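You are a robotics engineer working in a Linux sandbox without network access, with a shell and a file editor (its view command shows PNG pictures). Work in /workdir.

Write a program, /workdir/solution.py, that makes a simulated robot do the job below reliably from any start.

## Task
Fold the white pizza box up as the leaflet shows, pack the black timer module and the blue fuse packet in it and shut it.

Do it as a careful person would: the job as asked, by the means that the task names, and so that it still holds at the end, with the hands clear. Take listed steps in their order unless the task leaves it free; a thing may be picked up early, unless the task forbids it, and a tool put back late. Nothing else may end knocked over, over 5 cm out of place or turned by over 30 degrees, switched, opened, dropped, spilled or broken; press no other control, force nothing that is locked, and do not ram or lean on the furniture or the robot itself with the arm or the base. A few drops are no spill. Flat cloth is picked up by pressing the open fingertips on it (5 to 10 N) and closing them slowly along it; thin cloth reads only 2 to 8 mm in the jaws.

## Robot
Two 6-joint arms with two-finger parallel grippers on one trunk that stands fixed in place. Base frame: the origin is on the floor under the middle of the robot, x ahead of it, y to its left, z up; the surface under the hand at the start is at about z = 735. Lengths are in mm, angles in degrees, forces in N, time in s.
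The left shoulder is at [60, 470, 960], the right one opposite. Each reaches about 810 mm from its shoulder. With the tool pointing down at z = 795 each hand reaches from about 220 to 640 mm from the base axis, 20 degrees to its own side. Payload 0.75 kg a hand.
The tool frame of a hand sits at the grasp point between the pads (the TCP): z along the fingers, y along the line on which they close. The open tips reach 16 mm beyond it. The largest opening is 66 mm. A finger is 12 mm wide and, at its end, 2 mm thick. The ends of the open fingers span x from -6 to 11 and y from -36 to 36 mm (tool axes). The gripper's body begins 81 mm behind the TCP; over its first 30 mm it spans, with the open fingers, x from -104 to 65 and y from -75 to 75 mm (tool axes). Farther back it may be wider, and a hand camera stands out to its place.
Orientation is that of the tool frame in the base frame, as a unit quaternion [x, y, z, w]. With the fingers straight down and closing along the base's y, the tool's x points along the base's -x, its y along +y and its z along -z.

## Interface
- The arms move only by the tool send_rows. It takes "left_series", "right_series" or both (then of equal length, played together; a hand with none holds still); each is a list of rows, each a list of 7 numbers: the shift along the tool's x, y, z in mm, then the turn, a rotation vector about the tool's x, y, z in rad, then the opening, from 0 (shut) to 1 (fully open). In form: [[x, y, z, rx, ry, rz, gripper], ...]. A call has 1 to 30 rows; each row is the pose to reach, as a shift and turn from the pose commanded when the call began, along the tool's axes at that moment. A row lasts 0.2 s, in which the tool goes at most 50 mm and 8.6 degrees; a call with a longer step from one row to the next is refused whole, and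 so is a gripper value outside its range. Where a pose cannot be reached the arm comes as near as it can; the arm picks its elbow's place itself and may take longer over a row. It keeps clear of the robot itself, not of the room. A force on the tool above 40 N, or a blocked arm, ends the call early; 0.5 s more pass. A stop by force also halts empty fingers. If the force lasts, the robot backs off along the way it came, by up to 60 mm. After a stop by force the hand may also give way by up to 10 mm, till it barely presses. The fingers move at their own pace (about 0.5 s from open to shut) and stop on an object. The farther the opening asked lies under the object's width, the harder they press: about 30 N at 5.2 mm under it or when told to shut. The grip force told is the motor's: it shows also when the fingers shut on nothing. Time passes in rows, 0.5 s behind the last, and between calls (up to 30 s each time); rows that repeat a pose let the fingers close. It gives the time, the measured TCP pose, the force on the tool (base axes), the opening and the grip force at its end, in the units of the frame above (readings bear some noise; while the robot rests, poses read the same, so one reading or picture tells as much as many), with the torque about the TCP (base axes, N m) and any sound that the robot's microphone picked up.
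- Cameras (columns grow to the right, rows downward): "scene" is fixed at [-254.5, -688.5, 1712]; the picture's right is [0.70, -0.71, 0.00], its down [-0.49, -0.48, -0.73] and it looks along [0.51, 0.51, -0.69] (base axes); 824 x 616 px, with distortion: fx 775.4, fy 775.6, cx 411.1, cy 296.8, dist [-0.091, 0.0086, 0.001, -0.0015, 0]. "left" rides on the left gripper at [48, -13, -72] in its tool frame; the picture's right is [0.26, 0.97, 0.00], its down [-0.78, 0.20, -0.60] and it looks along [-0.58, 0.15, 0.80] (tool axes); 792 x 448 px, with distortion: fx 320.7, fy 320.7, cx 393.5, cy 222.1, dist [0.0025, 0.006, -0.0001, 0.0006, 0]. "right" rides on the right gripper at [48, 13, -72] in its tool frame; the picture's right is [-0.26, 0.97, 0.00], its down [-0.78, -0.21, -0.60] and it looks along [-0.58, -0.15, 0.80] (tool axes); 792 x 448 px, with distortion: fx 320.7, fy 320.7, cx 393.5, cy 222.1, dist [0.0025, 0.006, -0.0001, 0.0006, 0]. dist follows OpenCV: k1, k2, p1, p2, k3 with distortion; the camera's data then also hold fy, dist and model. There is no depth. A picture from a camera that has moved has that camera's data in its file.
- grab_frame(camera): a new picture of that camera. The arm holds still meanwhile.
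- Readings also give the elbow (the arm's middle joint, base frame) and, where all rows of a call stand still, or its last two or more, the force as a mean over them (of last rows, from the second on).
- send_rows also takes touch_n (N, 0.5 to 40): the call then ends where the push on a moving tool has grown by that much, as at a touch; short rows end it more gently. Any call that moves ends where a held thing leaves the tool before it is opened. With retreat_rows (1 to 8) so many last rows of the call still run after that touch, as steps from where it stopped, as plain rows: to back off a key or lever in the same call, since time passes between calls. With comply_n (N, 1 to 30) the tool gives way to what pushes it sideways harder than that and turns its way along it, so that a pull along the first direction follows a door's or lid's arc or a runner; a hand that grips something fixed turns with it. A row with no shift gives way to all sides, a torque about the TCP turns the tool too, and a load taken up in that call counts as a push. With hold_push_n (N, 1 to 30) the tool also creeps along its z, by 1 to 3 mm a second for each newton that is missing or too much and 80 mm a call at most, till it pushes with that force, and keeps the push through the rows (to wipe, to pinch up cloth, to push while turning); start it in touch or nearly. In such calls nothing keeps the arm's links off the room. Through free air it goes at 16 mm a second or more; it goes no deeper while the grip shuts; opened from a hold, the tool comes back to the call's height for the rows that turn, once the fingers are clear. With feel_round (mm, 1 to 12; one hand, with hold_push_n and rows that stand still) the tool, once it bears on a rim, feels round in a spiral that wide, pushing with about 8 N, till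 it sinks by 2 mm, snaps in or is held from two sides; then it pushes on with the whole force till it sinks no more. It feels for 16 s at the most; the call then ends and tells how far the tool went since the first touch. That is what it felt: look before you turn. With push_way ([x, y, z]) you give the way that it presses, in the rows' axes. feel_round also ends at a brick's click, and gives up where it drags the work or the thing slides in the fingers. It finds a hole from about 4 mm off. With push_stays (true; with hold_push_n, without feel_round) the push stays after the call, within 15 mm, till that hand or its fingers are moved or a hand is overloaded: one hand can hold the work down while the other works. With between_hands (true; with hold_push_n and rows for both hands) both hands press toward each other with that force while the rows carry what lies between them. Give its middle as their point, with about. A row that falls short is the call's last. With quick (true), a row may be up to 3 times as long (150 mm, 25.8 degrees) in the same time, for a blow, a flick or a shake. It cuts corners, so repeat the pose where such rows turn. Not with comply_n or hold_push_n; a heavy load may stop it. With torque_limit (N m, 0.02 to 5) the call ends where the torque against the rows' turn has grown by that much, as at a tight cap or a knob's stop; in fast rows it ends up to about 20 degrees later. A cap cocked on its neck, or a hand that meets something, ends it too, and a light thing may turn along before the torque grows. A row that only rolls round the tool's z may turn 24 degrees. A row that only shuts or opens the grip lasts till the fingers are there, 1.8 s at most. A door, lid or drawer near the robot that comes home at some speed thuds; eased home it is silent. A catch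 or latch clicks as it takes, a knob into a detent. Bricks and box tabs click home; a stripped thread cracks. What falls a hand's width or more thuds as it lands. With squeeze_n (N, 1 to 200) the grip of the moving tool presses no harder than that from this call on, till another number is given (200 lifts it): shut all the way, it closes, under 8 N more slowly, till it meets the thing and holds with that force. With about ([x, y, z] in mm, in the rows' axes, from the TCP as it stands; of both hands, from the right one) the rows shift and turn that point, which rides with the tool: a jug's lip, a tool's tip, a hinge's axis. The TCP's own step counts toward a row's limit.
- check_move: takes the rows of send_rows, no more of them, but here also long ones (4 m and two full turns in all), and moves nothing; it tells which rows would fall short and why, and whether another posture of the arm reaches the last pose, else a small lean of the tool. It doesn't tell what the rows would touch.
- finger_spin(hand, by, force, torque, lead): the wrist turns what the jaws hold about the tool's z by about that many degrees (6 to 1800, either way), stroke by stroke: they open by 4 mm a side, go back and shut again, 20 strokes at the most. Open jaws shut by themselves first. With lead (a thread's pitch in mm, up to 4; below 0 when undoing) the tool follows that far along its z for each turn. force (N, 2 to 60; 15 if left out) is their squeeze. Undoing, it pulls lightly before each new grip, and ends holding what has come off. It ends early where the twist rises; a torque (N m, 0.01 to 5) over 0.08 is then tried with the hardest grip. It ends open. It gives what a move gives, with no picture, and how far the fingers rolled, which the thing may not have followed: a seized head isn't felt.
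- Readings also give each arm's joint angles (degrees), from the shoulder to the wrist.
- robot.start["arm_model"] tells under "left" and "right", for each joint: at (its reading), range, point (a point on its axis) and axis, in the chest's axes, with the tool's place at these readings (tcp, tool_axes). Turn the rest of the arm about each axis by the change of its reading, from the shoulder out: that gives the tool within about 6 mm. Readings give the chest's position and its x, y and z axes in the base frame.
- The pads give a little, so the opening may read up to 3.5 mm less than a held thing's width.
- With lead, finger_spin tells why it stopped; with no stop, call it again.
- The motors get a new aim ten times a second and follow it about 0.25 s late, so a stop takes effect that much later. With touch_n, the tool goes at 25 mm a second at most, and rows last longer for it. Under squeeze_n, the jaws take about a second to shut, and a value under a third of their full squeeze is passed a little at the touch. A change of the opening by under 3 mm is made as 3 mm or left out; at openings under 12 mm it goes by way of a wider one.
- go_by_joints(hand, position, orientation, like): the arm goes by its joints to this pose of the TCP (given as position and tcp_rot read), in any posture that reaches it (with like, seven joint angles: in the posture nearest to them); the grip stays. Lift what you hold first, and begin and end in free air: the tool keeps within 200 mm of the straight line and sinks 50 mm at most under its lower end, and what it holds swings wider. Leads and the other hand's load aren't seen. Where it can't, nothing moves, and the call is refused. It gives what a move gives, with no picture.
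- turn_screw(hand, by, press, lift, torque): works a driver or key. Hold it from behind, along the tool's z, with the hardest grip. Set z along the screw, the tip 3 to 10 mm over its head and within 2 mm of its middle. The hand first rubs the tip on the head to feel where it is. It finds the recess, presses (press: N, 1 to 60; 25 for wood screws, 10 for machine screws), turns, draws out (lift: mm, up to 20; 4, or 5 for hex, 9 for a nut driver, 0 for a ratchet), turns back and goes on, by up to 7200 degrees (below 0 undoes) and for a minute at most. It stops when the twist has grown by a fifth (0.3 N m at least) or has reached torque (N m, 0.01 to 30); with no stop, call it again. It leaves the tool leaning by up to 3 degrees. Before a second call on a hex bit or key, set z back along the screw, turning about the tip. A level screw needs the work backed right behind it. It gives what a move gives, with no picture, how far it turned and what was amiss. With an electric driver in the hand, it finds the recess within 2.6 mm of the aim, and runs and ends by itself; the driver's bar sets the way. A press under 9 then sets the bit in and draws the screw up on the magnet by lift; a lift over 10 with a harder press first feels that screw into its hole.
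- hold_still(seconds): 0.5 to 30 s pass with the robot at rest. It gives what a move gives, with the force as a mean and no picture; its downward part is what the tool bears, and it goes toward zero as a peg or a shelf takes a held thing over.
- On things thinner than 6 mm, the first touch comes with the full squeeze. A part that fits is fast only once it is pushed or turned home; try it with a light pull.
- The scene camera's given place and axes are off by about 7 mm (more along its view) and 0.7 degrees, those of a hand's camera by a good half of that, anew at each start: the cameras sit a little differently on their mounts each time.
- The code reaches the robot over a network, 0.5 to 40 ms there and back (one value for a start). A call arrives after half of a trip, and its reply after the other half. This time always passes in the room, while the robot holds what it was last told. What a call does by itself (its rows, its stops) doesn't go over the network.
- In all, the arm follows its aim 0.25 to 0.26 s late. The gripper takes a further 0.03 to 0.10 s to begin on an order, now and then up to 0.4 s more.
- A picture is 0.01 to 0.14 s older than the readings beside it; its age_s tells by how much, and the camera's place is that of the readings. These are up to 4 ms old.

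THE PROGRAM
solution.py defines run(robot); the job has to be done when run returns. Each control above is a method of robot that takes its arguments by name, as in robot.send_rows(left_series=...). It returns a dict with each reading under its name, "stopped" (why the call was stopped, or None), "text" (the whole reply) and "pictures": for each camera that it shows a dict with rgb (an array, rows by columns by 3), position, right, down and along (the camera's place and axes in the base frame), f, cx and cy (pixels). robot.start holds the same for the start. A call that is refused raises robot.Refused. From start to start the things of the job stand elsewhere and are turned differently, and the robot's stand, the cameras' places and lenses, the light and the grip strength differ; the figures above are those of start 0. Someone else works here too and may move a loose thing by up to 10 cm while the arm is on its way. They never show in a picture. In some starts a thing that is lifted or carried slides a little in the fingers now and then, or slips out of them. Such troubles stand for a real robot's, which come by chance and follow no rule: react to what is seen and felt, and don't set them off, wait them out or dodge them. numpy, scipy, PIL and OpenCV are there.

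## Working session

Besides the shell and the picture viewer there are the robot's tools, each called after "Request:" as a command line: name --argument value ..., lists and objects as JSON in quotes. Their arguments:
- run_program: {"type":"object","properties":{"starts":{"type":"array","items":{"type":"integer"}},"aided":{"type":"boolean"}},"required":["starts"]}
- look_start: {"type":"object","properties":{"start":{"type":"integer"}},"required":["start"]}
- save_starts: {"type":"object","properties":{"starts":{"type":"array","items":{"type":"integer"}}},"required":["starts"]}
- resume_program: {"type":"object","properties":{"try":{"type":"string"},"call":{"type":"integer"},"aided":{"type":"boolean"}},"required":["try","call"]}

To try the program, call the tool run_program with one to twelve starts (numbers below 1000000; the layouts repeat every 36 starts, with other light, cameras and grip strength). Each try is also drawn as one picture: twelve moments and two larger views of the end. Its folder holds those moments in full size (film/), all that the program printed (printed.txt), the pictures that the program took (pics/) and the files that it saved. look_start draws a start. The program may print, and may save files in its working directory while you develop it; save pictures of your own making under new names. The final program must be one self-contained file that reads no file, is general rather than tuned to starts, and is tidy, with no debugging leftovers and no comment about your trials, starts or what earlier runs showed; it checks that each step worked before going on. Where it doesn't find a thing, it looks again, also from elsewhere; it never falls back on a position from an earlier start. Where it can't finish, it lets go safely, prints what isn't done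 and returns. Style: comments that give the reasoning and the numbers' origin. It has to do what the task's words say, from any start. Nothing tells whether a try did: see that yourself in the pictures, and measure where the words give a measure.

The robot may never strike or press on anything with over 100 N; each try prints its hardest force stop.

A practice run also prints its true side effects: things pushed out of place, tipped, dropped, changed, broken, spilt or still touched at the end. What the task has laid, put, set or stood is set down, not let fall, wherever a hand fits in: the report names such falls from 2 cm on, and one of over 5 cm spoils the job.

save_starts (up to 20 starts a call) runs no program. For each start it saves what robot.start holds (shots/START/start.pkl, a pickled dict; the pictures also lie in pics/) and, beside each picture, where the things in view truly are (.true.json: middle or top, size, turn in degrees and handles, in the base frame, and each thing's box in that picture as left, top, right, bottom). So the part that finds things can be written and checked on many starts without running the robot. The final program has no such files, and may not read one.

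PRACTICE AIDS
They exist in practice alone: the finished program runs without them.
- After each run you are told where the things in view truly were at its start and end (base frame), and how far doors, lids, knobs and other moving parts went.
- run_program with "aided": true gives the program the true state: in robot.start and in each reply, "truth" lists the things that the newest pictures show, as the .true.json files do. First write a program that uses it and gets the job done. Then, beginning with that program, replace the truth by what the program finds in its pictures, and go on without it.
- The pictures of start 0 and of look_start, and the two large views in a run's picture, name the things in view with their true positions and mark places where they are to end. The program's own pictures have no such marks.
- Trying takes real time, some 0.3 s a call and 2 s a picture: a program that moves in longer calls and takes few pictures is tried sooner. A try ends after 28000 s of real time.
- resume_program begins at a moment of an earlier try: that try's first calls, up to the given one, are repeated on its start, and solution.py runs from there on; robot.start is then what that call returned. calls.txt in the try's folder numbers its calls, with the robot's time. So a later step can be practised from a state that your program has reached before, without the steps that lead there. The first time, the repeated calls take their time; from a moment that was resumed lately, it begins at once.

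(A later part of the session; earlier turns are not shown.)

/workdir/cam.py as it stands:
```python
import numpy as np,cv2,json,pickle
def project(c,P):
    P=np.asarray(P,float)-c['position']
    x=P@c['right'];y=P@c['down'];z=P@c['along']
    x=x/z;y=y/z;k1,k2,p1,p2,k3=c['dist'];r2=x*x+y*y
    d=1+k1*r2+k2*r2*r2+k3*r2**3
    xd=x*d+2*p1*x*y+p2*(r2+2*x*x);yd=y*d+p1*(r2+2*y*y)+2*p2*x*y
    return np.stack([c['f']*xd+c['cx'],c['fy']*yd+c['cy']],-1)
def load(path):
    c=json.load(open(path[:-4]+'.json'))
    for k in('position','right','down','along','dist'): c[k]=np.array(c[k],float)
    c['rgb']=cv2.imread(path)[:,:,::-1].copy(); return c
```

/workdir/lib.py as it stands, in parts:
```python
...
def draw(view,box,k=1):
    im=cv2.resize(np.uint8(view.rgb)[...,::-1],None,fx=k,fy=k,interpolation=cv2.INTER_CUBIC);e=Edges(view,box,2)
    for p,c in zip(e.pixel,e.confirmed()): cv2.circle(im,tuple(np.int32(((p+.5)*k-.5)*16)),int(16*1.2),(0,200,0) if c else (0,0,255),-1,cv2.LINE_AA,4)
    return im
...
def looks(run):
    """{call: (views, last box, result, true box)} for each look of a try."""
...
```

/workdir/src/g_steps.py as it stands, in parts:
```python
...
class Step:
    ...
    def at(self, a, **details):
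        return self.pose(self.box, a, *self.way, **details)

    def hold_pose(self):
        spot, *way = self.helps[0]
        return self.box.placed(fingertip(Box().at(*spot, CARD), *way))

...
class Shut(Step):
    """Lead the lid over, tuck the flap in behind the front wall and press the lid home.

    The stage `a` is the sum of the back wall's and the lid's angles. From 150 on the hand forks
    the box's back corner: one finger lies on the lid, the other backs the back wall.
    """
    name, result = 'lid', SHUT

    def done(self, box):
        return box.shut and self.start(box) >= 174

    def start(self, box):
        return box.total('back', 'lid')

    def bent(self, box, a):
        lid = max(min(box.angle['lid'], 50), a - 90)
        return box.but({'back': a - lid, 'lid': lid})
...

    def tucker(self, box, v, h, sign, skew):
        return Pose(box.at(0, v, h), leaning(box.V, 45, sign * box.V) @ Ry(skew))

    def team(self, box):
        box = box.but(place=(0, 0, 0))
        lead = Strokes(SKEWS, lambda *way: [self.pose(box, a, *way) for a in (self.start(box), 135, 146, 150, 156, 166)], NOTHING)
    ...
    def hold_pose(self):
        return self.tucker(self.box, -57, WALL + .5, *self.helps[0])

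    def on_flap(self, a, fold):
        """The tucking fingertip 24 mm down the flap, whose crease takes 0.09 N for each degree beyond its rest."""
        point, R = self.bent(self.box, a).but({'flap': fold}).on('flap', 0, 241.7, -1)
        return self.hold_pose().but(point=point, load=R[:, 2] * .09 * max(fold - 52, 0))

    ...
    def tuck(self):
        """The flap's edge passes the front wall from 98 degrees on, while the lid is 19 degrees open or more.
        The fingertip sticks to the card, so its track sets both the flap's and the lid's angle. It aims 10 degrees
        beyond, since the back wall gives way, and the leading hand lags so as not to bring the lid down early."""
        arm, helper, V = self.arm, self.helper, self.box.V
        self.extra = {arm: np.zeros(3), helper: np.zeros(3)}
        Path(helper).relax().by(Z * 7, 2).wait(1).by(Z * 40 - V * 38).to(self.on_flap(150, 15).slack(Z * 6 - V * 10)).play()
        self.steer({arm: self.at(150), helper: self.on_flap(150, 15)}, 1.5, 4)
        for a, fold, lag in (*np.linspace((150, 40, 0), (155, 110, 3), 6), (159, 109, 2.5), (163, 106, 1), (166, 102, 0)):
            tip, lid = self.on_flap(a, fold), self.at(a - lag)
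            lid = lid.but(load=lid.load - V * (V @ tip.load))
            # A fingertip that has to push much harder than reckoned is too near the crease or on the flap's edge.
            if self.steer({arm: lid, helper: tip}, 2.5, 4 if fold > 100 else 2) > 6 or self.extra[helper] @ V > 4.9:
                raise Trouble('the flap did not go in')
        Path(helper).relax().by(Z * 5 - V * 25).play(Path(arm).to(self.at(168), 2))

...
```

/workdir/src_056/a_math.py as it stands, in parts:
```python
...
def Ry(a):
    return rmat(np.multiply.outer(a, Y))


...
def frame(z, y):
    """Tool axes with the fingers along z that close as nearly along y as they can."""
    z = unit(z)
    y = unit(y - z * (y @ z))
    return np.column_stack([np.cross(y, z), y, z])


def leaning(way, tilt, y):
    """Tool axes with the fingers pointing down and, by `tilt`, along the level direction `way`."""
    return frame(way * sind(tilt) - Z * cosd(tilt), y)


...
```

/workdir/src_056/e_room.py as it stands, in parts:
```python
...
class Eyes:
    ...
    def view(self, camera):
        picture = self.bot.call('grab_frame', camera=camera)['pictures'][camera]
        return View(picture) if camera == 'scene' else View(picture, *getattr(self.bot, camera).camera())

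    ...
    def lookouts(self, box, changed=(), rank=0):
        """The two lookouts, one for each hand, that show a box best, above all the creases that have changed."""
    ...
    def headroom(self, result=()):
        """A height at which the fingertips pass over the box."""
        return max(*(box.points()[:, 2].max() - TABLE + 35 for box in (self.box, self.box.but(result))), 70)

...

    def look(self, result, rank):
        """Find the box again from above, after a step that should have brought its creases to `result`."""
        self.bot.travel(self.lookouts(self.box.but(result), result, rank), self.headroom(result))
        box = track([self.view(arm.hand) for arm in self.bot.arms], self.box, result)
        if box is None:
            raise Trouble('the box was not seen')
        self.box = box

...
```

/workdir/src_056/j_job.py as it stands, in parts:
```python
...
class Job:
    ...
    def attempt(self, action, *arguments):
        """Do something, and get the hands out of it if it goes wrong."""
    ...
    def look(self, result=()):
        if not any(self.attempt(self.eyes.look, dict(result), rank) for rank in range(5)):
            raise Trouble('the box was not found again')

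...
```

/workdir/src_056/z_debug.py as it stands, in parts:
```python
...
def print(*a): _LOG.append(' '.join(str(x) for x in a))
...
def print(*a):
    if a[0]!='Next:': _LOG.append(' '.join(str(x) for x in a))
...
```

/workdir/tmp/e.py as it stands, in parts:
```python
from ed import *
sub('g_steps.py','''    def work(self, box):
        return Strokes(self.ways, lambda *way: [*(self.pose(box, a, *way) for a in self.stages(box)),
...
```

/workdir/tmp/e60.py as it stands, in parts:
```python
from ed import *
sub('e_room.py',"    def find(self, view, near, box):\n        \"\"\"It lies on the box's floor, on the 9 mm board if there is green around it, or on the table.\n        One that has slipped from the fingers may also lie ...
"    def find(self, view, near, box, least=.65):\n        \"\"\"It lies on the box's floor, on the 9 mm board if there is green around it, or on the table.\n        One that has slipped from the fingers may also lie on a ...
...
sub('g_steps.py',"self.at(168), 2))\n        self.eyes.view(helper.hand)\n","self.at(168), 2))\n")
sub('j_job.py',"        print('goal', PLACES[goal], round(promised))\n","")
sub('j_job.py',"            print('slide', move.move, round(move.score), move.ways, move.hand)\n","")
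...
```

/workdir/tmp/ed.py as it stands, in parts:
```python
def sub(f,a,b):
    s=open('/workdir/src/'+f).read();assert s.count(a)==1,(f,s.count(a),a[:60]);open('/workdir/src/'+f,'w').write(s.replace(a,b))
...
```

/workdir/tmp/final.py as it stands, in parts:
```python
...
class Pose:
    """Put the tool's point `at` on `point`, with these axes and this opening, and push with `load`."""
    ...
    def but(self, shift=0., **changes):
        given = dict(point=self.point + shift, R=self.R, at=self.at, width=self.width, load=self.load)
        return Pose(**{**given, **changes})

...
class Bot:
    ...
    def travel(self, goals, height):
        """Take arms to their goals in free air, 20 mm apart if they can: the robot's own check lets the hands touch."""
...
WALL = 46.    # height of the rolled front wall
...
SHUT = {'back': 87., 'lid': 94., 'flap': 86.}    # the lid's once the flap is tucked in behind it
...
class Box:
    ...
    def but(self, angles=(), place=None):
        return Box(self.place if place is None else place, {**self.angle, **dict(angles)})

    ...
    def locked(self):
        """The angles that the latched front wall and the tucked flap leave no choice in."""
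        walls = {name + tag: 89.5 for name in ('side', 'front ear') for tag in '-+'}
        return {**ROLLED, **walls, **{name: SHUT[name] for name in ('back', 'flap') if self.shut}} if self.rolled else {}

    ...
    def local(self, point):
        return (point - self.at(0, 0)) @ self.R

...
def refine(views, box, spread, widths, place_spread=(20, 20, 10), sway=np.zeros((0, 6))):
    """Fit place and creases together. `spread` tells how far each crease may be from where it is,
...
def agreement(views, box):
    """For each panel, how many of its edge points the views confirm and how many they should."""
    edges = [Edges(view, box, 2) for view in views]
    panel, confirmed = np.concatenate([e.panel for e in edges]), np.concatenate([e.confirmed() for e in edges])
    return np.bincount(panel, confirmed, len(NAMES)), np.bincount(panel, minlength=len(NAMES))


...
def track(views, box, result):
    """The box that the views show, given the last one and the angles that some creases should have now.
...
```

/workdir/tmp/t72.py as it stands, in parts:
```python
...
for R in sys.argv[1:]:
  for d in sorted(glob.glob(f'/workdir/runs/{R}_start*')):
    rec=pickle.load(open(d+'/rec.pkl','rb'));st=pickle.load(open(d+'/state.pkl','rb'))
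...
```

```bash
cd /workdir && cat src/f_plan.py src/z_debug.py; sed -n 75,139p src/c_box.py
```

```text
# ---------------------------------------------------------------- choosing a way and a place
class Strokes:
    """The ways in which one hand could do its part: for each a cost and a few poses of the stroke.

    `card` are balls that the hand has to keep clear of. A hand that `presses` needs the table under
    its tip and keeps its fingers clear too.
    """

    def __init__(self, costs, stroke, card, presses=False):
        self.ways, self.cost, self.presses = list(costs), np.array(list(costs.values()), float), presses
        self.poses = [stroke(*way) for way in self.ways]
        self.p, self.R, self.point, self.balls = (
            np.array([[part(pose) for pose in poses] for poses in self.poses])
            for part in (lambda x: x.p, lambda x: x.R, lambda x: x.point, Pose.balls))
        body = self.balls[:, :, :len(BODY)]
        near = (self.balls if presses else body).reshape(len(self.ways), -1, 4)
        # The balls are about 5 mm fuller than the hand and the card together.
        self.clear = 5 + np.minimum((body[..., 2] - body[..., 3]).min((1, 2)) - TABLE + 5, gaps(near, card[None])[:, 0])

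    def gaps_to(self, other, stages=slice(None)):
        """Room between the two hands for each pair of ways. A hand with one pose stands still.
        Less than 8 mm is heavily marked down."""
        mine, last = self.balls.shape[1], other.balls.shape[1] - 1
        least = np.min([gaps(self.balls[:, k], other.balls[:, min(k, last)]) for k in range(mine)[stages]], 0)
        return np.minimum(least + 2, 5 * (least - 8))

    def rate(self, room, hand, places):
        """For each place of the box and each way: the room that it has, and how far its wrist keeps to its side."""
        turn, origin = Rz(places[:, 2]), places * [1, 1, 0]
        p, point = (origin[:, None, None] + np.einsum('nij,wkj->nwki', turn, x) for x in (self.p, self.point))
        R = turn[:, None, None] @ self.R
        score = np.minimum(joint_room(hand, p, R), self.clear)
        if self.presses:
            score = np.minimum(score, room.on_table(point).min(-1) + 15)
        n, w = np.nonzero(score > -30)
        balls = self.balls.reshape(len(self.ways), -1, 4)[w]
        centres = origin[n, None] + balls[..., :3] @ turn[n].transpose(0, 2, 1)
        score[n, w] = np.minimum(score[n, w], room.hand_room(centres, balls[..., 3]) + 8)
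        return score, ((p - HAND * R[..., 2])[..., 1] * -SIGN[hand]).min(-1)


class Team:
    """The strokes of the working hand, and those of the other hand for each thing that it has to do."""

    def __init__(self, work, *helps, hands=('left', 'right')):
        self.work, self.helps, self.hands = work, helps, hands
        self.gaps = [work.gaps_to(strokes) for strokes in helps]

    def rate(self, room, places):
        """For each place: the best score, and the hand, the way and the helping ways that give it."""
        rows, options = np.arange(len(places)), []
        for index, hand in enumerate(self.hands):
            (score, side), picks = self.work.rate(room, hand, places), []
            for strokes, gap in zip(self.helps, self.gaps):
                own, own_side = strokes.rate(room, 'left' if hand == 'right' else 'right', places)
                # With the wrists 50 mm apart sideways the forearms cannot cross.
                pair = np.minimum(np.minimum(own[:, None], gap), side[..., None] + own_side[:, None] - 50) - strokes.cost
                picks.append(pair.argmax(2))
                score = np.minimum(score, pair.max(2))
            score = score - self.work.cost
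            way = score.argmax(1)
            options.append(np.column_stack([score[rows, way], 0 * rows + index, way, *(pick[rows, way] for pick in picks)]))
        best = np.array(options)[np.array(options)[..., 0].argmax(0), rows]
        return best[:, 0], best[:, 1:].astype(int)

    def scores(self, room, places):
        return np.concatenate([self.rate(room, places[i:i + 30])[0] for i in range(0, len(places), 30)])

    def choose(self, room, place):
        """Score, working hand, its way and the helping ways at one place."""
        (score,), ((hand, way, *picks),) = self.rate(room, np.array([place], float))
        return score, self.hands[hand], self.work.ways[way], [s.ways[i] for s, i in zip(self.helps, picks)]


def fingertip(point, direction, tilt, roll):
    """The shut fingers on a point, leaning toward a compass direction."""
    way = Rz(direction) @ X
    R = leaning(way, tilt, np.cross(Z, way)) @ Rz(roll)
    return Pose(point, R, low_corner(R))


def fingertip_ways(spots, directions=range(0, 360, 30), tilts=(15, 27, 40), rolls=(0, 90, -90)):
    """A lean of 27 degrees presses best; the first spots are the better ones."""
    return {(spot, direction, tilt, roll): i / 2 + abs(tilt - 27) / 8 for i, spot in enumerate(spots)
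            for direction, tilt, roll in product(directions, tilts, rolls)}


GRID = np.stack(np.meshgrid(np.arange(300, 581, 20.), np.arange(-160, 201, 20.), np.arange(-180, 180, 10.), indexing='ij'), -1)
PLACES = GRID.reshape(-1, 3)
SLIDE_MM = np.array([1, 1, 2.5])    # how far the ends of the box go per mm and per degree


def difference(a, b):
    return np.concatenate([(a - b)[..., :2], wrap(a - b)[..., 2:]], -1)


def lying_room(room, box, places):
    """How well the box would lie at these places: clear of other things and well on the table."""
    here = box.but(place=(0, 0, 0))
    points, scores = np.vstack([here.at(0, 0), here.at(0, 110), here.rim()]), []
    for some in np.array_split(places, len(places) // 500 + 1):
        placed = (some * [1, 1, 0])[:, None] + points @ Rz(some[:, 2]).transpose(0, 2, 1)
        scores += [*np.minimum(room.card_room(placed), (room.on_table(placed[:, :2]) - [45, 0]).min(-1))]
    return np.array(scores)


def routes(room, box):
    """Length of the shortest slide from where the box lies to each place of the grid, and each one's forerunner."""
    tight = np.maximum(18 - lying_room(room, box, PLACES), 0)
    index, edges = np.arange(len(PLACES)).reshape(GRID.shape[:3]), []
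    for step in product((-1, 0, 1), repeat=3):
        a, b = index.ravel(), np.roll(index, step, (0, 1, 2)).ravel()
        length = norm(difference(PLACES[a], PLACES[b]) * SLIDE_MM, axis=1)
        # Tight places are not ruled out but dear, since the box may start in one.
        edges.append(np.column_stack([a, b, length * (1 + (tight[a] + tight[b]) ** 2 / 100)])[(0 < length) & (length < 40)])
    a, b, cost = np.vstack(edges).T
    start = norm(difference(PLACES, box.place) * SLIDE_MM, axis=1).argmin()
    length, before = dijkstra(coo_matrix((cost, (a.astype(int), b.astype(int)))), indices=start, return_predecessors=True)
    return np.where(tight > 0, np.inf, length), before


def has_handle(box):
    return max(box.angle['side-'], box.angle['side+']) > 65


def best_place(room, box, coming):
    """The place of the grid that serves the longest run of the coming steps and is not far to slide to,
    and its score for the first of them. A score of 0 will do; 8 allows for a slide that ends a little off.

    Without a wall to take it by the blank slips under the fingers, so then a slide costs three times as much.
    """
    length = routes(room, box)[0]
    alive = np.flatnonzero(length < max(600, length.min() + 300))
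    first = np.full(len(PLACES), -np.inf)
    first[alive] = coming[0].team(box).scores(room, PLACES[alive])
    goals = alive = np.flatnonzero(first >= min(8 if has_handle(box) else 5, first.max() - 3))
    worth = 10 * first - length * (1 if has_handle(box) else 3)
    for done, step in zip(coming, coming[1:]):
        box = box.but(done.result)
        if len(alive) and not step.done(box):
            score = step.team(box).scores(room, PLACES[alive])
            alive, score = alive[score > 3], score[score > 3]
            worth[alive] += 4 * score + (70 if has_handle(box) else 200)    # for a slide saved
    goal = goals[worth[goals].argmax()]
    return goal, first[goal]

# ---------------- practice-only helpers
import builtins,traceback,pickle
np.set_printoptions(precision=1,suppress=True,linewidth=200)
_LOG=[];_REC=[];_N=[0];TRUTH={}
def print(*a): _LOG.append(' '.join(str(x) for x in a))
class _Spy:
    def __init__(s,r): s._r=r;s.start=r.start;s.Refused=r.Refused;_tr(r.start)
    def __getattr__(s,k):
        f=getattr(s._r,k)
        def g(**kw):
            _N[0]+=1
            r=f(**kw);_tr(r)
            if r.get('stopped'): print('  [stopped]',_N[0],r['stopped'][:140])
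            for a,b in r.items():
                if 'reach' in a or 'sound' in a or not a.startswith(('left','right','time','chest','taken','stop','text','pictures','truth','hardest','the ')): print('  [key]',_N[0],a[:12],str(b)[:130])
            for l in r['text'].split('\n'):
                if not l.startswith(('left','right','time','chest','taken','stop','hardest','heard')): print('  [txt]',_N[0],l[:140])
            _REC.append((k,kw,{a:b for a,b in r.items() if a not in('pictures','text')}))
            return r
        return g
def _tr(r):
    for e in r.get('truth') or []: TRUTH[e['name'].replace('white pizza box ','')]=dict(e,n=_N[0])
TN={'white pizza box':('base',0,0),'front wall':('front',0,-83.2),'wall top':('top',0,-108.2),'inner wall':('inner',0,-132.5),'back wall':('back',0,83.3),'lid':('lid',0,161.3),'lid flap':('flap',0,234.9)}
for w,s,t in(('left',-1,'-'),('right',1,'+')):
    TN.update({w+' side':('side'+t,s*113.2,0),w+' front ear':('front ear'+t,s*113,-85.3),w+' back ear':('back ear'+t,s*113,82.6),w+' lid wing':('wing'+t,s*102.7,164)})
def true_box():
    last=max(e['n'] for e in TRUTH.values());b=TRUTH['white pizza box']
    box=Box((*b['centre'][:2],b['yaw']),{TN[n][0]:e['now'] for n,e in TRUTH.items() if n in TN and 'now' in e})
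    use=[n for n,e in TRUTH.items() if n in TN and e['n']>=last-1]
    def res(x):
        R,t=box.but(place=x).frames();return np.concatenate([(t[NAMES.index(TN[n][0])]+R[NAMES.index(TN[n][0])]@[*TN[n][1:],0]-TRUTH[n]['centre'])[:2] for n in use]+[(x-box.place)*.05])
    return box.but(place=least_squares(res,box.place,loss='soft_l1').x)
def short(n): return (''.join(w[0] for w in n.split()) if ' ' in n else n[:2])+(n[-1] if n[-1] in '+-' else '')
def angles(b=None):
    b=b or true_box();return f'#{_N[0]} '+' '.join(f"{short(n)}={a:.0f}" for n,a in b.angle.items() if abs(a)>=1.5)+f" |{b.place}"

import time,base64,zlib
STATE=dict(marks={},gauge=None);RESUME=None;OVERRIDE=False;_T0=time.time()
def mine():
    t=true_box();a,b=STATE['gauge'];return t.but(place=[*(b.origin+b.R@a.R.T@(t.origin-a.origin))[:2],wrap(t.place[2]+b.place[2]-a.place[2])])
def off(box,t):
    last=max(e['n'] for e in TRUTH.values());fresh={TN[n][0] for n,e in TRUTH.items() if n in TN and e['n']>=last-1}
    d=difference(box.place,t.place);da={n:box.angle[n]-t.angle[n] for n in NAMES if n in fresh}
    return d,da,f'off {d} '+' '.join(f'{short(n)}{a:+.0f}' for n,a in da.items() if abs(a)>2.5)
_track=track
def track(views,box,result,*a):
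    n=_N[0]-len(views);STATE['marks'][n]=(box.place,box.angle,dict(result),STATE.get('stage',0));t0=time.process_time()
    b=_track(views,box,result,*a)
    if not TRUTH: print('  look',n,angles(b) if b else None);return b
    t=mine();STATE.setdefault('truth',{})[n]=(t.place,t.angle)
    if b:
        d,da,text=off(b,t);c,e=agreement(views,b);bad=norm(d*SLIDE_MM)>6 or max(abs(a) for n,a in da.items() if n not in('top','inner'))>7
        print('  look',n,angles(t).split(' ',1)[1],text,f'{c.sum():.0f}/{e.sum()} {time.process_time()-t0:.1f}s','BAD'*int(bad))
    else: print('  look',n,angles(t),'LOST')
    return t if OVERRIDE and (not b or bad) else b
_glance=Eyes.glance
def glance(self,arm,*a,**k):
    before=self.box;view=self.view;vs=[]
    self.view=lambda c:(vs.append(view(c)),vs[0])[1]
    try: _glance(self,arm,*a,**k)
    finally:
        del self.view;c,e=agreement(vs,self.box);STATE.setdefault('glances',{})[_N[0]]=(before.place,before.angle,a)
        print('    glance',_N[0],arm.hand,f'{c.sum():.0f}/{e.sum()}',difference(self.box.place,before.place),off(self.box,mine())[2] if TRUTH else '')
Eyes.glance=glance
def main(robot):
    if RESUME: _N[0]=RESUME[0]
    J=Job(robot);E=J.eyes;first=0
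    if RESUME:
        STATE.update(pickle.loads(zlib.decompress(base64.b64decode(RESUME[1]))));E.room=Room.__new__(Room);E.room.__dict__.update(STATE['room'])
        if STATE.get('g'): STATE['gauge']=[Box(p) for p in STATE['g']]
        for a,c in zip(J.bot.arms,STATE['cal']): a.cal=c;a.forget()
        J.bot.restate();place,angle,result,first=STATE['marks'][RESUME[0]];E.box=Box(place,angle);STATE['stage']=first
    else:
        E.calibrate();STATE.update(cal=[a.cal for a in J.bot.arms],room=E.room.__dict__,place=E.box.place);result={}
        if TRUTH: STATE['gauge']=true_box(),E.box;STATE['g']=[b.place for b in STATE['gauge']]
    J.look(result);stages=leaflet(Box(STATE['place']))
    for i in range(first,min(len(stages),LAST+1)):
        STATE['stage']=i;J.finish(stages[i],sum(stages[i+1:],[]));print(f"-- stage {i} done, robot {J.bot.reply['time_s']:.0f} s, real {time.time()-_T0:.0f} s")
    J.bot.hold(10);J.look()
    if LAST>8: J.finish(stages[-1],[]);print('-- all done')
LAST=99
class Enough(Exception): pass
def fine(cls,rows=3,stop=True):
    old=cls.run;eng=cls.engage
    def engage(self,*a): eng(self,*a);Bot.ROWS=rows
    def run(self):
        try: old(self)
        except Trouble as t:
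            print('trouble',t)
            if not stop: raise
        finally: Bot.ROWS=30
        if stop: raise Enough
    cls.run=run;cls.engage=engage
def run(robot):
    try: main(_Spy(robot))
    except Exception: print(traceback.format_exc()[-900:]);builtins.print(traceback.format_exc()[-200:])
    open('log.txt','w').write('\n'.join(_LOG).replace('np.float64','')+'\n');pickle.dump(_REC,open('rec.pkl','wb'));STATE['gauge']=None;pickle.dump(STATE,open('state.pkl','wb'))
_settle=Arm.settle
def settle(self):
    _settle(self)
    if self.short()>3 or norm(self.read('ft_force'))>12: print('    short',_N[0],round(self.short(),1),self.read('ft_force'))
Arm.settle=settle
def _wrap(cls,name,before=None,after=None):
    old=getattr(cls,name)
    def new(self,*a,**k):
        if before: before(self,*a)
        r=old(self,*a,**k)
        if after: after(self,r,*a)
        return r
    setattr(cls,name,new)
_wrap(Step,'perform',lambda s,e,*plan:print('STEP',s,round(s._score),list(plan)))
_wrap(Step,'plan',after=lambda s,r,*a:setattr(s,'_score',r[0]))
for _c in(Slide,Draw): _wrap(_c,'perform',lambda m,e:print('slide',m.move,round(m.score),m.ways,m.hand))
_wrap(Good,'match',after=lambda g,r,*a:setattr(g,'_best',max(r[0],getattr(g,'_best',0))))
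_wrap(Good,'find',lambda g,*a:setattr(g,'_best',0),lambda g,r,*a:print('    find',_N[0],g.name,r,round(g._best,2),g.foot,g.yaw))
_wrap(Eyes,'fit_arms',after=lambda e,r,shots:len(shots)>10 and print('misfit',np.round(r,1),e.box.place))
_wrap(Shut,'steer',after=lambda s,r,*a:print('    steer',round(r,1),*(x@s.box.R[:,1:] for x in s.extra.values())))
_bp=best_place
def best_place(*a):
    r=_bp(*a);print('goal',PLACES[r[0]],round(r[1]));return r
def attempt(self,action,*a):
    try: action(*a);return True
    except Exception as t:
        print('Trying again:',t if isinstance(t,Trouble) else 'BUG '+traceback.format_exc()[-600:]);self.let_go();return False
Job.attempt=attempt
def print(*a):
    if a[0]!='Next:': _LOG.append(' '.join(str(x) for x in a))
_wrap(Good,'unmoved',lambda g,*a:setattr(g,'_best',0),lambda g,r,*a:print('    near',_N[0],g.name,r,round(g._best,2)))
    def but(self, angles=(), place=None):
        return Box(self.place if place is None else place, {**self.angle, **dict(angles)})

    def total(self, *names):
        return sum(self.angle[name] for name in names)

    @property
    def rolled(self):
        """Let go without being latched, the front wall springs back to about 52 degrees."""
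        return self.angle['front'] > 78 and self.total(*ROLLED) > 240

    @property
    def shut(self):
        """Let go without being tucked in, back wall and lid spring back to about 50 degrees each."""
        return self.rolled and self.angle['back'] > 72 and self.total('back', 'lid') > 160

    def locked(self):
        """The angles that the latched front wall and the tucked flap leave no choice in."""
        walls = {name + tag: 89.5 for name in ('side', 'front ear') for tag in '-+'}
        return {**ROLLED, **walls, **{name: SHUT[name] for name in ('back', 'flap') if self.shut}} if self.rolled else {}

    def at(self, u, v, h=0.):
        return self.origin + self.R @ [u, v, TABLE + h]

    def local(self, point):
        return (point - self.at(0, 0)) @ self.R

    def placed(self, pose):
        """A pose worked out for a box at the origin, carried over to this one."""
        return pose.but(point=self.origin + self.R @ pose.point, R=self.R @ pose.R, load=self.R @ pose.load)

    def frames(self):
        """For every panel the turn and shift that take (u, v, 0) of the blank to its middle plane."""
        R, t = rmat(AXIS * np.array([self.angle[name] for name in NAMES])[:, None]), np.zeros((len(NAMES), 3))
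        R[0], t[0] = self.R, self.at(0, 0, CARD / 2)
        for i, parent in list(enumerate(PARENT))[1:]:
            R[i] = R[parent] @ R[i]
            t[i] = t[parent] + (R[parent] - R[i]) @ CREASE[i]
        return R, t

    def on(self, name, u, v, side=0):
        """A point of a panel, on its inner face (side 1) or outer face (-1), and the panel's axes."""
        R, t = (part[NAMES.index(name)] for part in self.frames())
        return t + R @ [u, v, side * CARD / 2], R

    def crease(self, name):
        """Middle of a crease, the way its panel points when unfolded, and the panel's depth."""
        parent, crease, way, outline = PANELS[name]
        point, R = self.on(parent, *crease)
        return point, R @ [*way, 0], ((np.array(outline) - crease) @ way).max()

    def points(self):
        R, t = self.frames()
        return t[POINT_PANEL] + np.einsum('nij,nj->ni', R[POINT_PANEL], POINTS)

    def rim(self):
        """The corners of all panels, and points 15 mm apart at most between them."""
        rings = (t + np.array(PANELS[name][3]) @ R[:, :2].T for name, R, t in zip(NAMES, *self.frames()))
        return np.vstack([np.linspace(a, b, int(norm(b - a) / 15) + 1, False)
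                          for ring in rings for a, b in zip(ring, np.roll(ring, -1, 0))])

    def standing(self):
        """Small balls that cover whatever stands up from the table."""
        points = self.points()
        return np.insert(points[points[:, 2] > TABLE + 8], 3, 3., axis=1)
```

```bash
cd /workdir && cat tmp/t42.py; cat lib.py | head -60; cat res.py; ls runs/056_start70/pics | head -20; ls runs/056_start70/pics | wc -l
```

```text
from lib import *
ims=[]
for spec in sys.argv[1:]:
    run,n=spec.split(':');L=looks(run+'/'*0);views,box,result,t=L[int(n)]
    b=t.but(t.locked());c,e=agreement(views,b);print(spec,c.sum(),e.sum(),{NAMES[i]:(int(c[i]),int(e[i])) for i in range(len(NAMES)) if e[i]})
    b2=refine(views,b,{},(2.5,1.6));c,e=agreement(views,b2);print('   refined',c.sum(),e.sum(),b2.place-b.place,{n:round(b2.angle[n]-t.angle[n]) for n in NAMES if abs(b2.angle[n]-t.angle[n])>2})
    ims.append(np.hstack([draw(v,b2) for v in views]))
cv2.imwrite('/workdir/tmp/o.png',np.vstack(ims))
import glob
exec(''.join(open(f).read() for f in sorted(glob.glob('/workdir/src/[a-y]_*.py'))))
import pickle,json,time,sys
np.set_printoptions(precision=1,suppress=True,linewidth=200)
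from cam import load
def draw(view,box,k=1):
    im=cv2.resize(np.uint8(view.rgb)[...,::-1],None,fx=k,fy=k,interpolation=cv2.INTER_CUBIC);e=Edges(view,box,2)
    for p,c in zip(e.pixel,e.confirmed()): cv2.circle(im,tuple(np.int32(((p+.5)*k-.5)*16)),int(16*1.2),(0,200,0) if c else (0,0,255),-1,cv2.LINE_AA,4)
    return im
class Replay:
    """Plays back a recorded try, whatever the arguments."""
    class Refused(Exception): pass
    def __init__(s,run):
        s.dir=sorted(glob.glob(f'/workdir/runs/{run}*'),key=len)[0]; s.rec=pickle.load(open(s.dir+'/rec.pkl','rb')); s.i=0
        s.pics=[p for p in sorted(glob.glob(s.dir+'/pics/*.png'),key=lambda p:int(p.split('/')[-1].split('_')[0])) if not p.split('/')[-1].startswith('000')]; s.k=0
        s.start=dict(s.rec[0][2])
    def __getattr__(s,name):
        def f(**kw):
            while s.rec[s.i][0]!=name and (name=='grab_frame' or s.rec[s.i][0]!='grab_frame'): s.i+=1
            k,a,r=s.rec[s.i]
            if k!=name: return dict(s.last)
            if name=='send_rows':
                while s.i+1<len(s.rec) and s.rec[s.i+1][0]=='send_rows': s.i+=1
                k,a,r=s.rec[s.i]
            s.i+=1; r=dict(r)
            if name=='grab_frame': r['pictures']={a['camera']:load(s.pics[s.k])}; s.k+=1
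            else: s.last=r
            return r
        return f
def frames_of(run):
    """All grabbed pictures of a try: (call, camera, picture, last readings, truth so far)."""
    r=Replay(run); out=[]; reply={}; truth={}
    for i,(k,a,x) in enumerate(r.rec):
        reply={**reply,**x}
        for e in x.get('truth') or []: truth={**truth,e['name'].replace('white pizza box ',''):dict(e,n=i+1)}
        if k=='grab_frame': out.append((i+1,a['camera'],r.pics[r.k],reply,truth)); r.k+=1
    return out
class _B: pass
def looks(run):
    """{call: (views, last box, result, true box)} for each look of a try."""
    d=sorted(glob.glob(f'/workdir/runs/{run}*'))[0];st=pickle.load(open(d+'/state.pkl','rb'));F=frames_of(run);out={}
    n0=min(st['marks']) if not F or F[0][0]<min(st['marks']) and 'RESUME=(' in open(d+'/solution.py').read() else 0
    n0=int(re.search(r'RESUME=\((\d+)',open(d+'/solution.py').read())[1]) if n0 else 0
    def view(n):
        (_,c,p,reply,_),=[f for f in F if f[0]+n0==n];bot=_B();bot.reply=reply;arm=Arm(bot,c);arm.cal=st['cal'][c=='right'];return View(load(p),*arm.camera())
    for n,(place,angle,result,stage) in st['marks'].items():
        try: out[n]=([view(n+1),view(n+2)],Box(place,angle),result,Box(*st['truth'][n]) if n in st.get('truth',{}) else None)
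        except ValueError: pass
    return out
def pic(run,n):
    """View and state of call n of a try."""
    d=sorted(glob.glob(f'/workdir/runs/{run}*'),key=len)[0];st=pickle.load(open(d+'/state.pkl','rb'));F=frames_of(d.split('/')[-1]+'/')if 0 else frames_of(d.split('/')[-1])
    src=open(d+'/solution.py').read();n0=int(re.search(r'RESUME=\((\d+)',src)[1]) if 'RESUME=(' in src else 0
    (_,c,p,reply,truth),=[f for f in F if f[0]+n0==n];bot=_B();bot.reply=reply;arm=Arm(bot,c);arm.cal=st['cal'][c=='right'];return View(load(p),*arm.camera()),st,arm,truth
TN={'white pizza box':('base',0,0),'front wall':('front',0,-83.2),'wall top':('top',0,-108.2),'inner wall':('inner',0,-132.5),'back wall':('back',0,83.3),'lid':('lid',0,161.3),'lid flap':('flap',0,234.9)}
for w,s,t in(('left',-1,'-'),('right',1,'+')):
    TN.update({w+' side':('side'+t,s*113.2,0),w+' front ear':('front ear'+t,s*113,-85.3),w+' back ear':('back ear'+t,s*113,82.6),w+' lid wing':('wing'+t,s*102.7,164)})
def truth_box(T,st):
    last=max(e['n'] for e in T.values());b=T['white pizza box']
    box=Box((*b['centre'][:2],b['yaw']),{TN[n][0]:e['now'] for n,e in T.items() if n in TN and 'now' in e})
#!/usr/bin/env python3
"""res.py RUN CALL [extra python]: build solution.py to resume RUN at a look."""
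import sys,glob,pickle,zlib,base64,os
d=glob.glob(f'/workdir/runs/{sys.argv[1]}*')[0];s=pickle.load(open(d+'/state.pkl','rb'));n=int(sys.argv[2]);assert n in s['marks'],sorted(s['marks'])
s['marks']={n:s['marks'][n]};s.pop('truth',0);s.pop('glances',0)
open('/workdir/tmp/res.py','w').write(f"RESUME=({n},'{base64.b64encode(zlib.compress(pickle.dumps(s))).decode()}')\n"+'\n'.join(sys.argv[3:])+'\n')
os.system('/workdir/mk.sh tmp/res.py');print(os.path.basename(d))
000_left.json
000_left.png
000_right.json
000_right.png
000_scene.json
000_scene.png
004_scene.json
004_scene.png
007_left.json
007_left.png
010_left.json
010_left.png
012_left.json
012_left.png
015_left.json
015_left.png
017_left.json
017_left.png
021_left.json
021_left.png
330
```

```bash
cd /workdir && cat > tmp/t73.py <<'E'
from lib import *
L=looks('056_start70')
ims=[]
for n in (573,576,579):
    views,box,result,t=L[n];t0=time.time()
    shifts = np.array(list(product(range(-110, 111, 55), range(-110, 111, 55), (0, -22, 22))))
    b=t.but(t.locked());c,e=agreement(views,b);print(n,box.place,t.place,c.sum(),e.sum())
    b2=refine(views,b,{},(4,2.5,1.6));c,e=agreement(views,b2);print('   refined',c.sum(),e.sum(),b2.place-b.place)
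    if n<579: ims.append(np.hstack([draw(v,b2) for v in views]))
cv2.imwrite('/workdir/tmp/o.png',np.vstack(ims))
E
./py tmp/t73.py
```

```text
573 [404.  -40.8  29.6] [ 488.6 -108.1  108.2] 84.0 165
   refined 116.0 163 [ 1.5 -0.4  1.5]
576 [404.  -40.8  29.6] [ 488.6 -108.1  108.2] 132.0 281
   refined 137.0 281 [ 0.6 -0.5  0.7]
579 [404.  -40.8  29.6] [ 488.6 -108.1  108.2] 72.0 189
   refined 111.0 197 [ 6.  -2.7  4.6]
```

View /workdir/tmp/o.png

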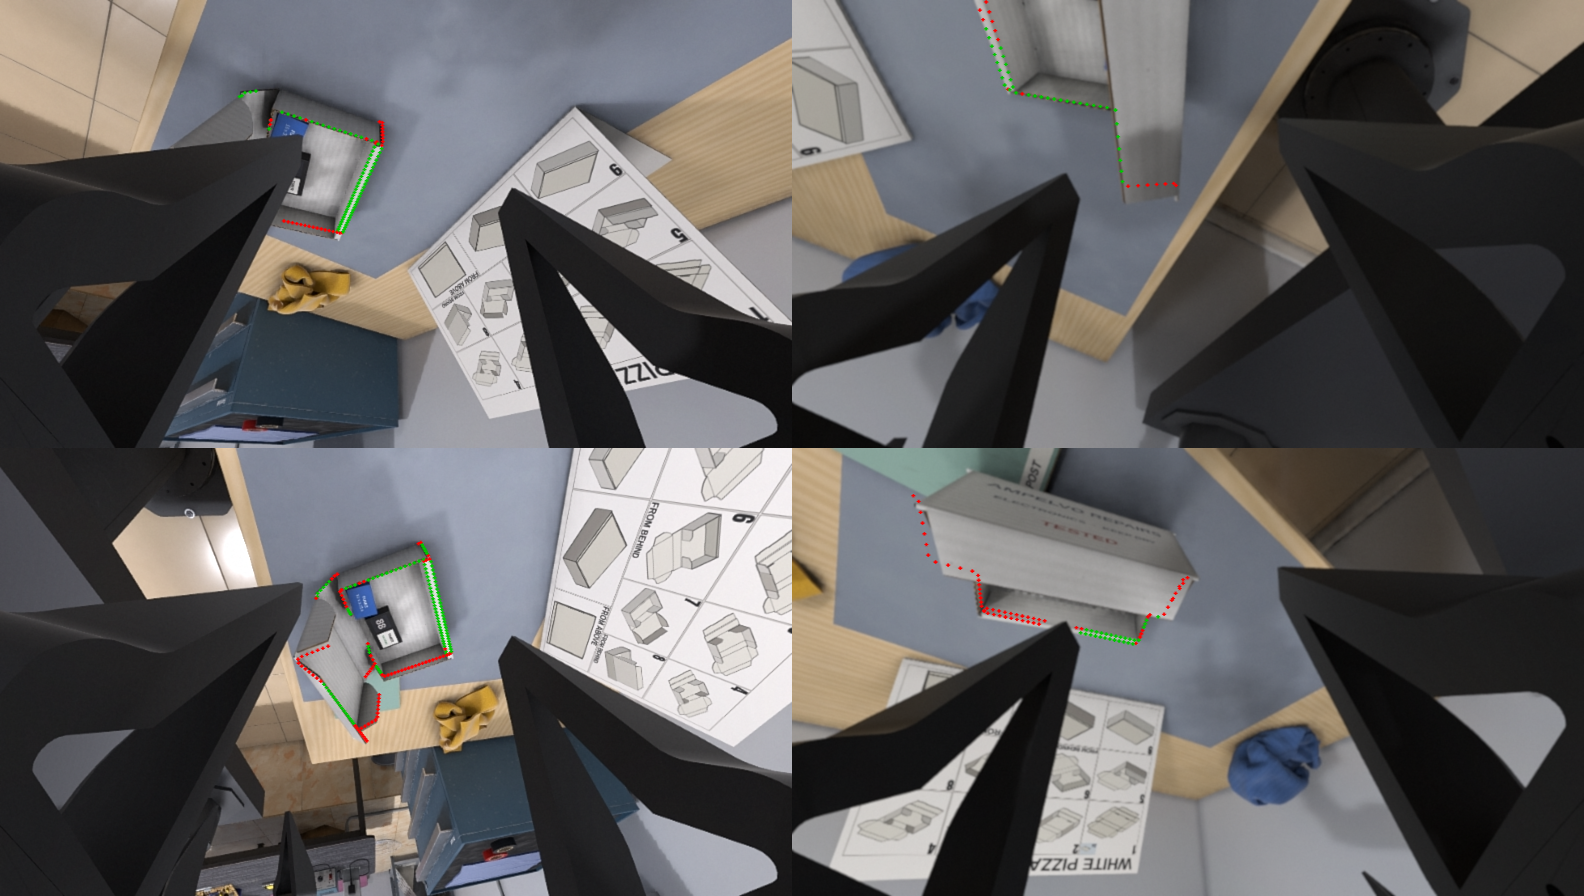

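```bash
cd /workdir && cat > tmp/t74.py <<'E'
from lib import *
for R in sys.argv[1:]:
  for d in sorted(glob.glob(f'/workdir/runs/{R}_start*')):
    rec=pickle.load(open(d+'/rec.pkl','rb'));T={};out=[];t=0;mx=0
    for i,(k,kw,r) in enumerate(rec):
        t=r.get('time_s',t)
        for e in r.get('truth') or []: T[e['name'].replace('white pizza box','').strip()]=e
        if 'lid' in T and T['back wall']['now']+T['lid']['now']>140: mx=max(mx,T['lid flap']['now'])
        if 'lid' in T and T['back wall']['now']+T['lid']['now']>172:
            s=f"{T['back wall']['now']:.1f}+{T['lid']['now']:.1f}/{T['lid flap']['now']:.0f}"
            if not out or out[-1][1]!=s: out.append((t,s))
    print(d[14:17],d[23:],'max',mx,' '.join(f'{a-out[0][0]:.0f}s:{b}' for a,b in out),f'end {t-out[0][0]:.0f}' if out else '')
E
./py tmp/t74.py 052 055 056
```

```text
052 10 max 98.6 0s:90.6+92.8/88 10s:90.5+92.9/87 14s:87.4+95.9/84 end 40
052 11 max 97.4 0s:90.3+93.0/87 10s:89.6+93.8/86 14s:87.3+96.0/84 end 75
052 12 max 101.1 0s:90.6+92.7/88 11s:90.6+92.8/87 14s:87.6+95.8/84 end 62
052 13 max 94.7 0s:90.6+92.8/87 10s:90.3+93.1/87 14s:87.3+96.0/83 end 64
052 14 max 92.1 0s:90.3+93.1/87 10s:89.9+93.5/87 14s:87.3+96.0/83 end 50
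052 2 max 96.9 0s:88.7+94.7/85 10s:88.0+95.4/84 14s:87.3+96.0/84 end 60
052 28 max 99.7 0s:86.6+88.9/89 2s:90.6+92.7/88 13s:90.5+92.8/87 16s:87.3+96.0/84 end 66
052 3 max 96.6 0s:90.5+92.9/87 10s:90.2+93.2/87 14s:87.3+96.0/84 end 64
052 7 max 97.6 0s:90.6+92.7/86 11s:90.4+93.0/86 14s:87.8+95.5/83 end 63
052 8 max 104.3 0s:89.7+93.7/86 10s:89.5+93.9/86 14s:87.5+95.8/84 end 57
055 36 max 97.0 0s:90.5+92.9/87 14s:87.4+95.9/84 end 38
055 40 max 97.9 0s:86.7+89.4/89 2s:90.6+92.7/88 13s:90.6+92.8/88 16s:87.4+95.9/84 end 39
055 53 max 94.8 0s:90.6+92.7/88 11s:90.5+92.9/87 14s:87.3+96.0/84 end 38
055 59 max 96.9 0s:88.7+94.7/85 10s:88.5+94.9/85 14s:87.4+96.0/84 end 40
055 63 max 101.6 0s:89.8+93.6/86 11s:90.1+93.3/87 14s:87.3+96.0/84 end 64
055 65 max 95.6 0s:89.4+94.0/86 10s:89.1+94.3/86 14s:87.3+96.0/83 end 65
055 66 max 95.6 0s:86.3+85.8/91 2s:90.6+92.8/87 16s:87.3+96.0/84 end 67
055 67 max 98.0 0s:90.6+92.8/87 14s:87.3+96.0/83 end 63
055 68 max 100.1 0s:90.6+92.8/87 11s:90.1+93.2/87 14s:87.4+95.9/84 end 41
055 69 max 103.2 0s:86.6+88.7/90 2s:90.6+92.8/88 13s:90.4+93.0/87 16s:87.4+95.9/84 end 39
055 70 max 108.3 0s:90.6+92.7/88 10s:90.1+93.2/87 14s:87.3+95.0/84 end 60
055 71 max 97.1 0s:90.6+92.8/87 11s:90.5+92.8/87 14s:87.3+96.0/84 end 62
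056 37 max 107.3 0s:90.1+93.3/87 14s:88.6+94.7/85 end 54
056 38 max 115.3 0s:87.4+96.0/84 10s:87.3+96.0/84 end 38
056 39 max 106.8 0s:88.8+94.6/85 10s:88.0+95.4/84 14s:87.4+95.9/84 end 38
056 41 max 108.8 0s:86.4+86.8/90 2s:90.6+92.8/88 13s:90.4+92.9/87 16s:87.3+95.2/84 end 64
056 42 max 105.9 0s:90.3+93.1/87 14s:87.4+95.9/84 end 59
056 45 max 112.0 0s:87.4+96.0/84 14s:87.3+95.9/84 end 61
056 51 max 112.4 0s:86.5+87.0/90 2s:90.3+93.0/87 13s:90.1+93.2/87 16s:87.2+94.2/85 end 42
056 53 max 103.9 0s:90.6+92.8/87 14s:87.3+95.9/84 end 60
056 64 max 107.7 0s:90.6+92.8/88 14s:87.3+95.5/84 end 42
056 66 max 108.5 0s:86.3+86.0/91 2s:89.5+93.9/86 13s:89.2+94.2/86 16s:87.3+95.6/84 end 60
056 70 max 53.3  
056 71 max 103.0 0s:89.1+94.3/86 10s:88.5+94.9/85 14s:87.3+96.0/84 end 40
```

```bash
cd /workdir/tmp && cat ed.py && python3 - <<'E'
from ed import *
sub('g_steps.py',"""    name, result = 'lid', SHUT

    def done""","""    push, name, result = 10., 'lid', SHUT

    def done""")
sub('g_steps.py',"""    def tucker(self, box, v, h, sign, skew):
        return Pose(box.at(0, v, h), leaning(box.V, 45, sign * box.V) @ Ry(skew))
""","""    def tucker(self, box, v, h, sign, skew):
        \"\"\"On the front wall the fingertips' end is kept level: a corner would dig into a crease and stick there.\"\"\"
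        R = leaning(box.V, 45, sign * box.V) @ Ry(skew)
        return Pose(box.at(0, v, h), frame(R[:, 2], sign * Z) if h == WALL else R)
""")
sub('g_steps.py',"return self.tucker(self.box, -57, WALL + .5, *self.helps[0])","return self.tucker(self.box, -57, WALL, *self.helps[0])")
sub('g_steps.py',"return self.hold_pose().but(point=point, load=R[:, 2] * .09 * max(fold - 52, 0))","return self.tucker(self.box, *self.box.local(point)[1:], *self.helps[0]).but(load=R[:, 2] * .09 * max(fold - 52, 0))")
sub('g_steps.py',"(155, 110, 3), 6), (159, 109, 2.5), (163, 106, 1), (166, 102, 0))","(155, 107, 3), 6), (159, 106, 2.5), (163, 104.5, 1), (166, 102, 0))")
sub('g_steps.py',"It aims 10 degrees","It aims 9 degrees")
sub('e_room.py',"""    def look(self, result, rank):
        \"\"\"Find the box again from above, after a step that should have brought its creases to `result`.\"\"\"
        self.bot.travel(self.lookouts(self.box.but(result), result, rank), self.headroom(result))
        box = track([self.view(arm.hand) for arm in self.bot.arms], self.box, result)
""","""    def look(self, result, rank, turn):
        \"\"\"Find the box again from above, after a step that should have brought its creases to `result`.\"\"\"
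        self.bot.travel(self.lookouts(self.box.but(result), result, rank), self.headroom(result))
        box = track([self.view(arm.hand) for arm in self.bot.arms], self.box.but(place=self.box.place + [0, 0, turn]), result)
""")
sub('j_job.py',"""        if not any(self.attempt(self.eyes.look, dict(result), rank) for rank in range(5)):
""","""        \"\"\"Each look is from somewhere else and covers 35 degrees either way. The later ones allow for a box that was spun round.\"\"\"
        turns = 0, 0, 0, 65, -65, 0, 130, -130, 180
        if not any(self.attempt(self.eyes.look, dict(result), i % 5, turn) for i, turn in enumerate(turns)):
""")
E
cd /workdir; cat src/a_math.py | sed -n 1,82p; ./res.py 056_start70 552
```

```text
def sub(f,a,b):
    s=open('/workdir/src/'+f).read();assert s.count(a)==1,(f,s.count(a),a[:60]);open('/workdir/src/'+f,'w').write(s.replace(a,b))
def between(f,a,z,b):
    s=open('/workdir/src/'+f).read();assert s.count(a)==1,(f,s.count(a),a[:60]);i=s.index(a);j=s.index(z,i+len(a)) if z else len(s);open('/workdir/src/'+f,'w').write(s[:i]+b+s[j:])
"""Fold the pizza box as the leaflet shows, pack the timer and the fuse packet, and shut it.

The hand cameras are first calibrated, together with the arms, on the flat blank. From then on the
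program repeats one cycle: look, fit a hinged model of the box to the pictures, take the first step
of the leaflet that is still missing, slide the box to where both arms reach it, and do that step.
Lengths are in mm, angles in degrees, forces in N. The box's own axes are u (across), v (from the
front wall toward the lid) and h (up from the table).
"""
import re
from contextlib import suppress
from itertools import product

import cv2
import numpy as np
from scipy.ndimage import distance_transform_edt, map_coordinates, maximum_filter1d
from scipy.optimize import least_squares
from scipy.sparse import coo_matrix
from scipy.sparse.csgraph import dijkstra
from scipy.spatial.distance import cdist
from scipy.spatial.transform import Rotation

X, Y, Z = np.eye(3)
TABLE = 735.
norm = np.linalg.norm


class Trouble(Exception):
    """A move or a look did not go as planned."""


def unit(v):
    return v / norm(v, axis=-1, keepdims=True)


def sind(a):
    return np.sin(np.radians(a))


def cosd(a):
    return np.cos(np.radians(a))


def atand(y, x):
    return np.degrees(np.arctan2(y, x))


def wrap(a):
    return (a + 180) % 360 - 180


def rmat(degrees):
    """Matrix of a rotation vector given in degrees."""
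    return Rotation.from_rotvec(np.radians(degrees)).as_matrix()


def rvec(R):
    return np.degrees(Rotation.from_matrix(R).as_rotvec())


def Ry(a):
    return rmat(np.multiply.outer(a, Y))


def Rz(a):
    return rmat(np.multiply.outer(a, Z))


def frame(z, y):
    """Tool axes with the fingers along z that close as nearly along y as they can."""
    z = unit(z)
    y = unit(y - z * (y @ z))
    return np.column_stack([np.cross(y, z), y, z])


def leaning(way, tilt, y):
    """Tool axes with the fingers pointing down and, by `tilt`, along the level direction `way`."""
    return frame(way * sind(tilt) - Z * cosd(tilt), y)


def steps(start, end, size):
    """Evenly spaced values after `start` up to `end`, no more than `size` apart."""
    return np.linspace(start, end, int(abs(end - start) / size) + 2)[1:]
056_start70
```

Request:
resume_program --try "056_start70" --call 552 --aided true

```text
start 70: the program ran to its end; ended at 1434 s after 58 calls; force stops 0; side effects: none; picture: runs/057_start70/film.png
truly, at the start (base frame, mm): white pizza box middle [447.0, 37.0, 736.0], turned -2.0 degrees; black timer module middle [436.0, -314.0, 752.0], turned -176.0 degrees; white pizza box inside top [447.0, 39.0, 738.0], turned -2.0 degrees; blue fuse packet middle [431.0, -235.0, 752.0], turned -176.0 degrees; white pizza box left side middle [334.0, 41.0, 736.0], turned to 0.0 degrees (shut 90.0, open 0.0); white pizza box left back ear middle [337.0, 124.0, 736.0], turned to 0.0 degrees (shut 90.0, open 0.0); white pizza box left front ear middle [331.0, -44.0, 736.0], turned to -0.0 degrees (shut 90.0, open 0.0); small goods board middle [433.0, -270.0, 739.0], turned -176.0 degrees; white pizza box back wall middle [450.0, 120.0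, 736.0], turned to -0.0 degrees (shut 90.0, open 0.0); white pizza box front wall middle [444.0, -46.0, 736.0], turned to -0.0 degrees (shut 90.0, open 0.0); white pizza box wall top middle [443.0, -71.0, 736.0], turned to -0.0 degrees (shut 90.0, open 0.0); white pizza box left lid wing middle [350.0, 205.0, 736.0], turned to 0.0 degrees (shut 90.0, open 0.0); white pizza box inner wall middle [442.0, -95.0, 736.0], turned to 0.0 degrees (shut 90.0, open 0.0); white pizza box lid middle [453.0, 198.0, 736.0], turned to -0.0 degrees (shut 90.0, open 0.0); white pizza box right side middle [560.0, 33.0, 736.0], turned to 0.0 degrees (shut 90.0, open 0.0); white pizza box right back ear middle [563.0, 116.0, 736.0], turned to 0.0 degrees (shut 90.0, open 0.0)
truly, at the end (base frame, mm): white pizza box middle [404.0, -39.0, 736.0], turned 29.0 degrees; white pizza box inside top [403.0, -38.0, 738.0], turned 29.0 degrees; white pizza box wall top middle [432.0, -91.0, 780.0], turned to 86.5 degrees (shut 90.0, open 0.0); white pizza box left front ear middle [376.0, -122.0, 758.0], turned to 89.5 degrees (shut 90.0, open 0.0); white pizza box left lid wing middle [327.0, -76.0, 761.0], turned to 97.6 degrees (shut 90.0, open 0.0); white pizza box left side middle [324.0, -84.0, 758.0], turned to 89.7 degrees (shut 90.0, open 0.0); white pizza box lid middle [400.0, -33.0, 777.0], turned to 95.3 degrees (shut 90.0, open 0.0); white pizza box inner wall middle [430.0, -87.0, 759.0], turned to 92.5 degrees (shut 90.0, open 0.0); white pizza box front wall middle [434.0, -94.0, 758.0], turned to 89.3 degrees (shut 90.0, open 0.0); white pizza box lid flap middle [428.0, -83.0, 757.0], turned to 84.2 degrees (shut 90.0, open 0.0); white pizza box left back ear middle [317.0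, -21.0, 758.0], turned to 89.3 degrees (shut 90.0, open 0.0); white pizza box back wall middle [374.0, 15.0, 758.0], turned to 87.3 degrees (shut 90.0, open 0.0); white pizza box right lid wing middle [476.0, 7.0, 761.0], turned to 94.5 degrees (shut 90.0, open 0.0); small goods board middle [433.0, -270.0, 739.0], turned -176.0 degrees; white pizza box right side middle [484.0, 5.0, 758.0], turned to 90.5 degrees (shut 90.0, open 0.0)
truly, parts that move: white pizza box left side turns from 90 (shut) to 0 (open) degrees: 0 at the start, 0 to 139.7 on the way, 89.7 at the end; white pizza box left back ear turns from 90 (shut) to 0 (open) degrees: 0 at the start, -11.4 to 153 on the way, 89.3 at the end; white pizza box left front ear turns from 90 (shut) to 0 (open) degrees: -0 at the start, -11.4 to 145.6 on the way, 89.5 at the end; white pizza box back wall turns from 90 (shut) to 0 (open) degrees: -0 at the start, -2.4 to 90.6 on the way, 87.3 at the end; white pizza box front wall turns from 90 (shut) to 0 (open) degrees: -0 at the start, -0.9 to 91.1 on the way, 89.3 at the end; white pizza box wall top turns from 90 (shut) to 0 (open) degrees: -0 at the start, -0 to 86.6 on the way, 86.5 at the end; white pizza box left lid wing turns from 90 (shut) to 0 (open) degrees: 0 at the start, 0 to 165.6 on the way, 97.6 at the end; white pizza box inner wall turns from 90 (shut) to 0 (open) degrees: 0 at the start, 0 to 109.7 on the way, 92.5 at the end
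```

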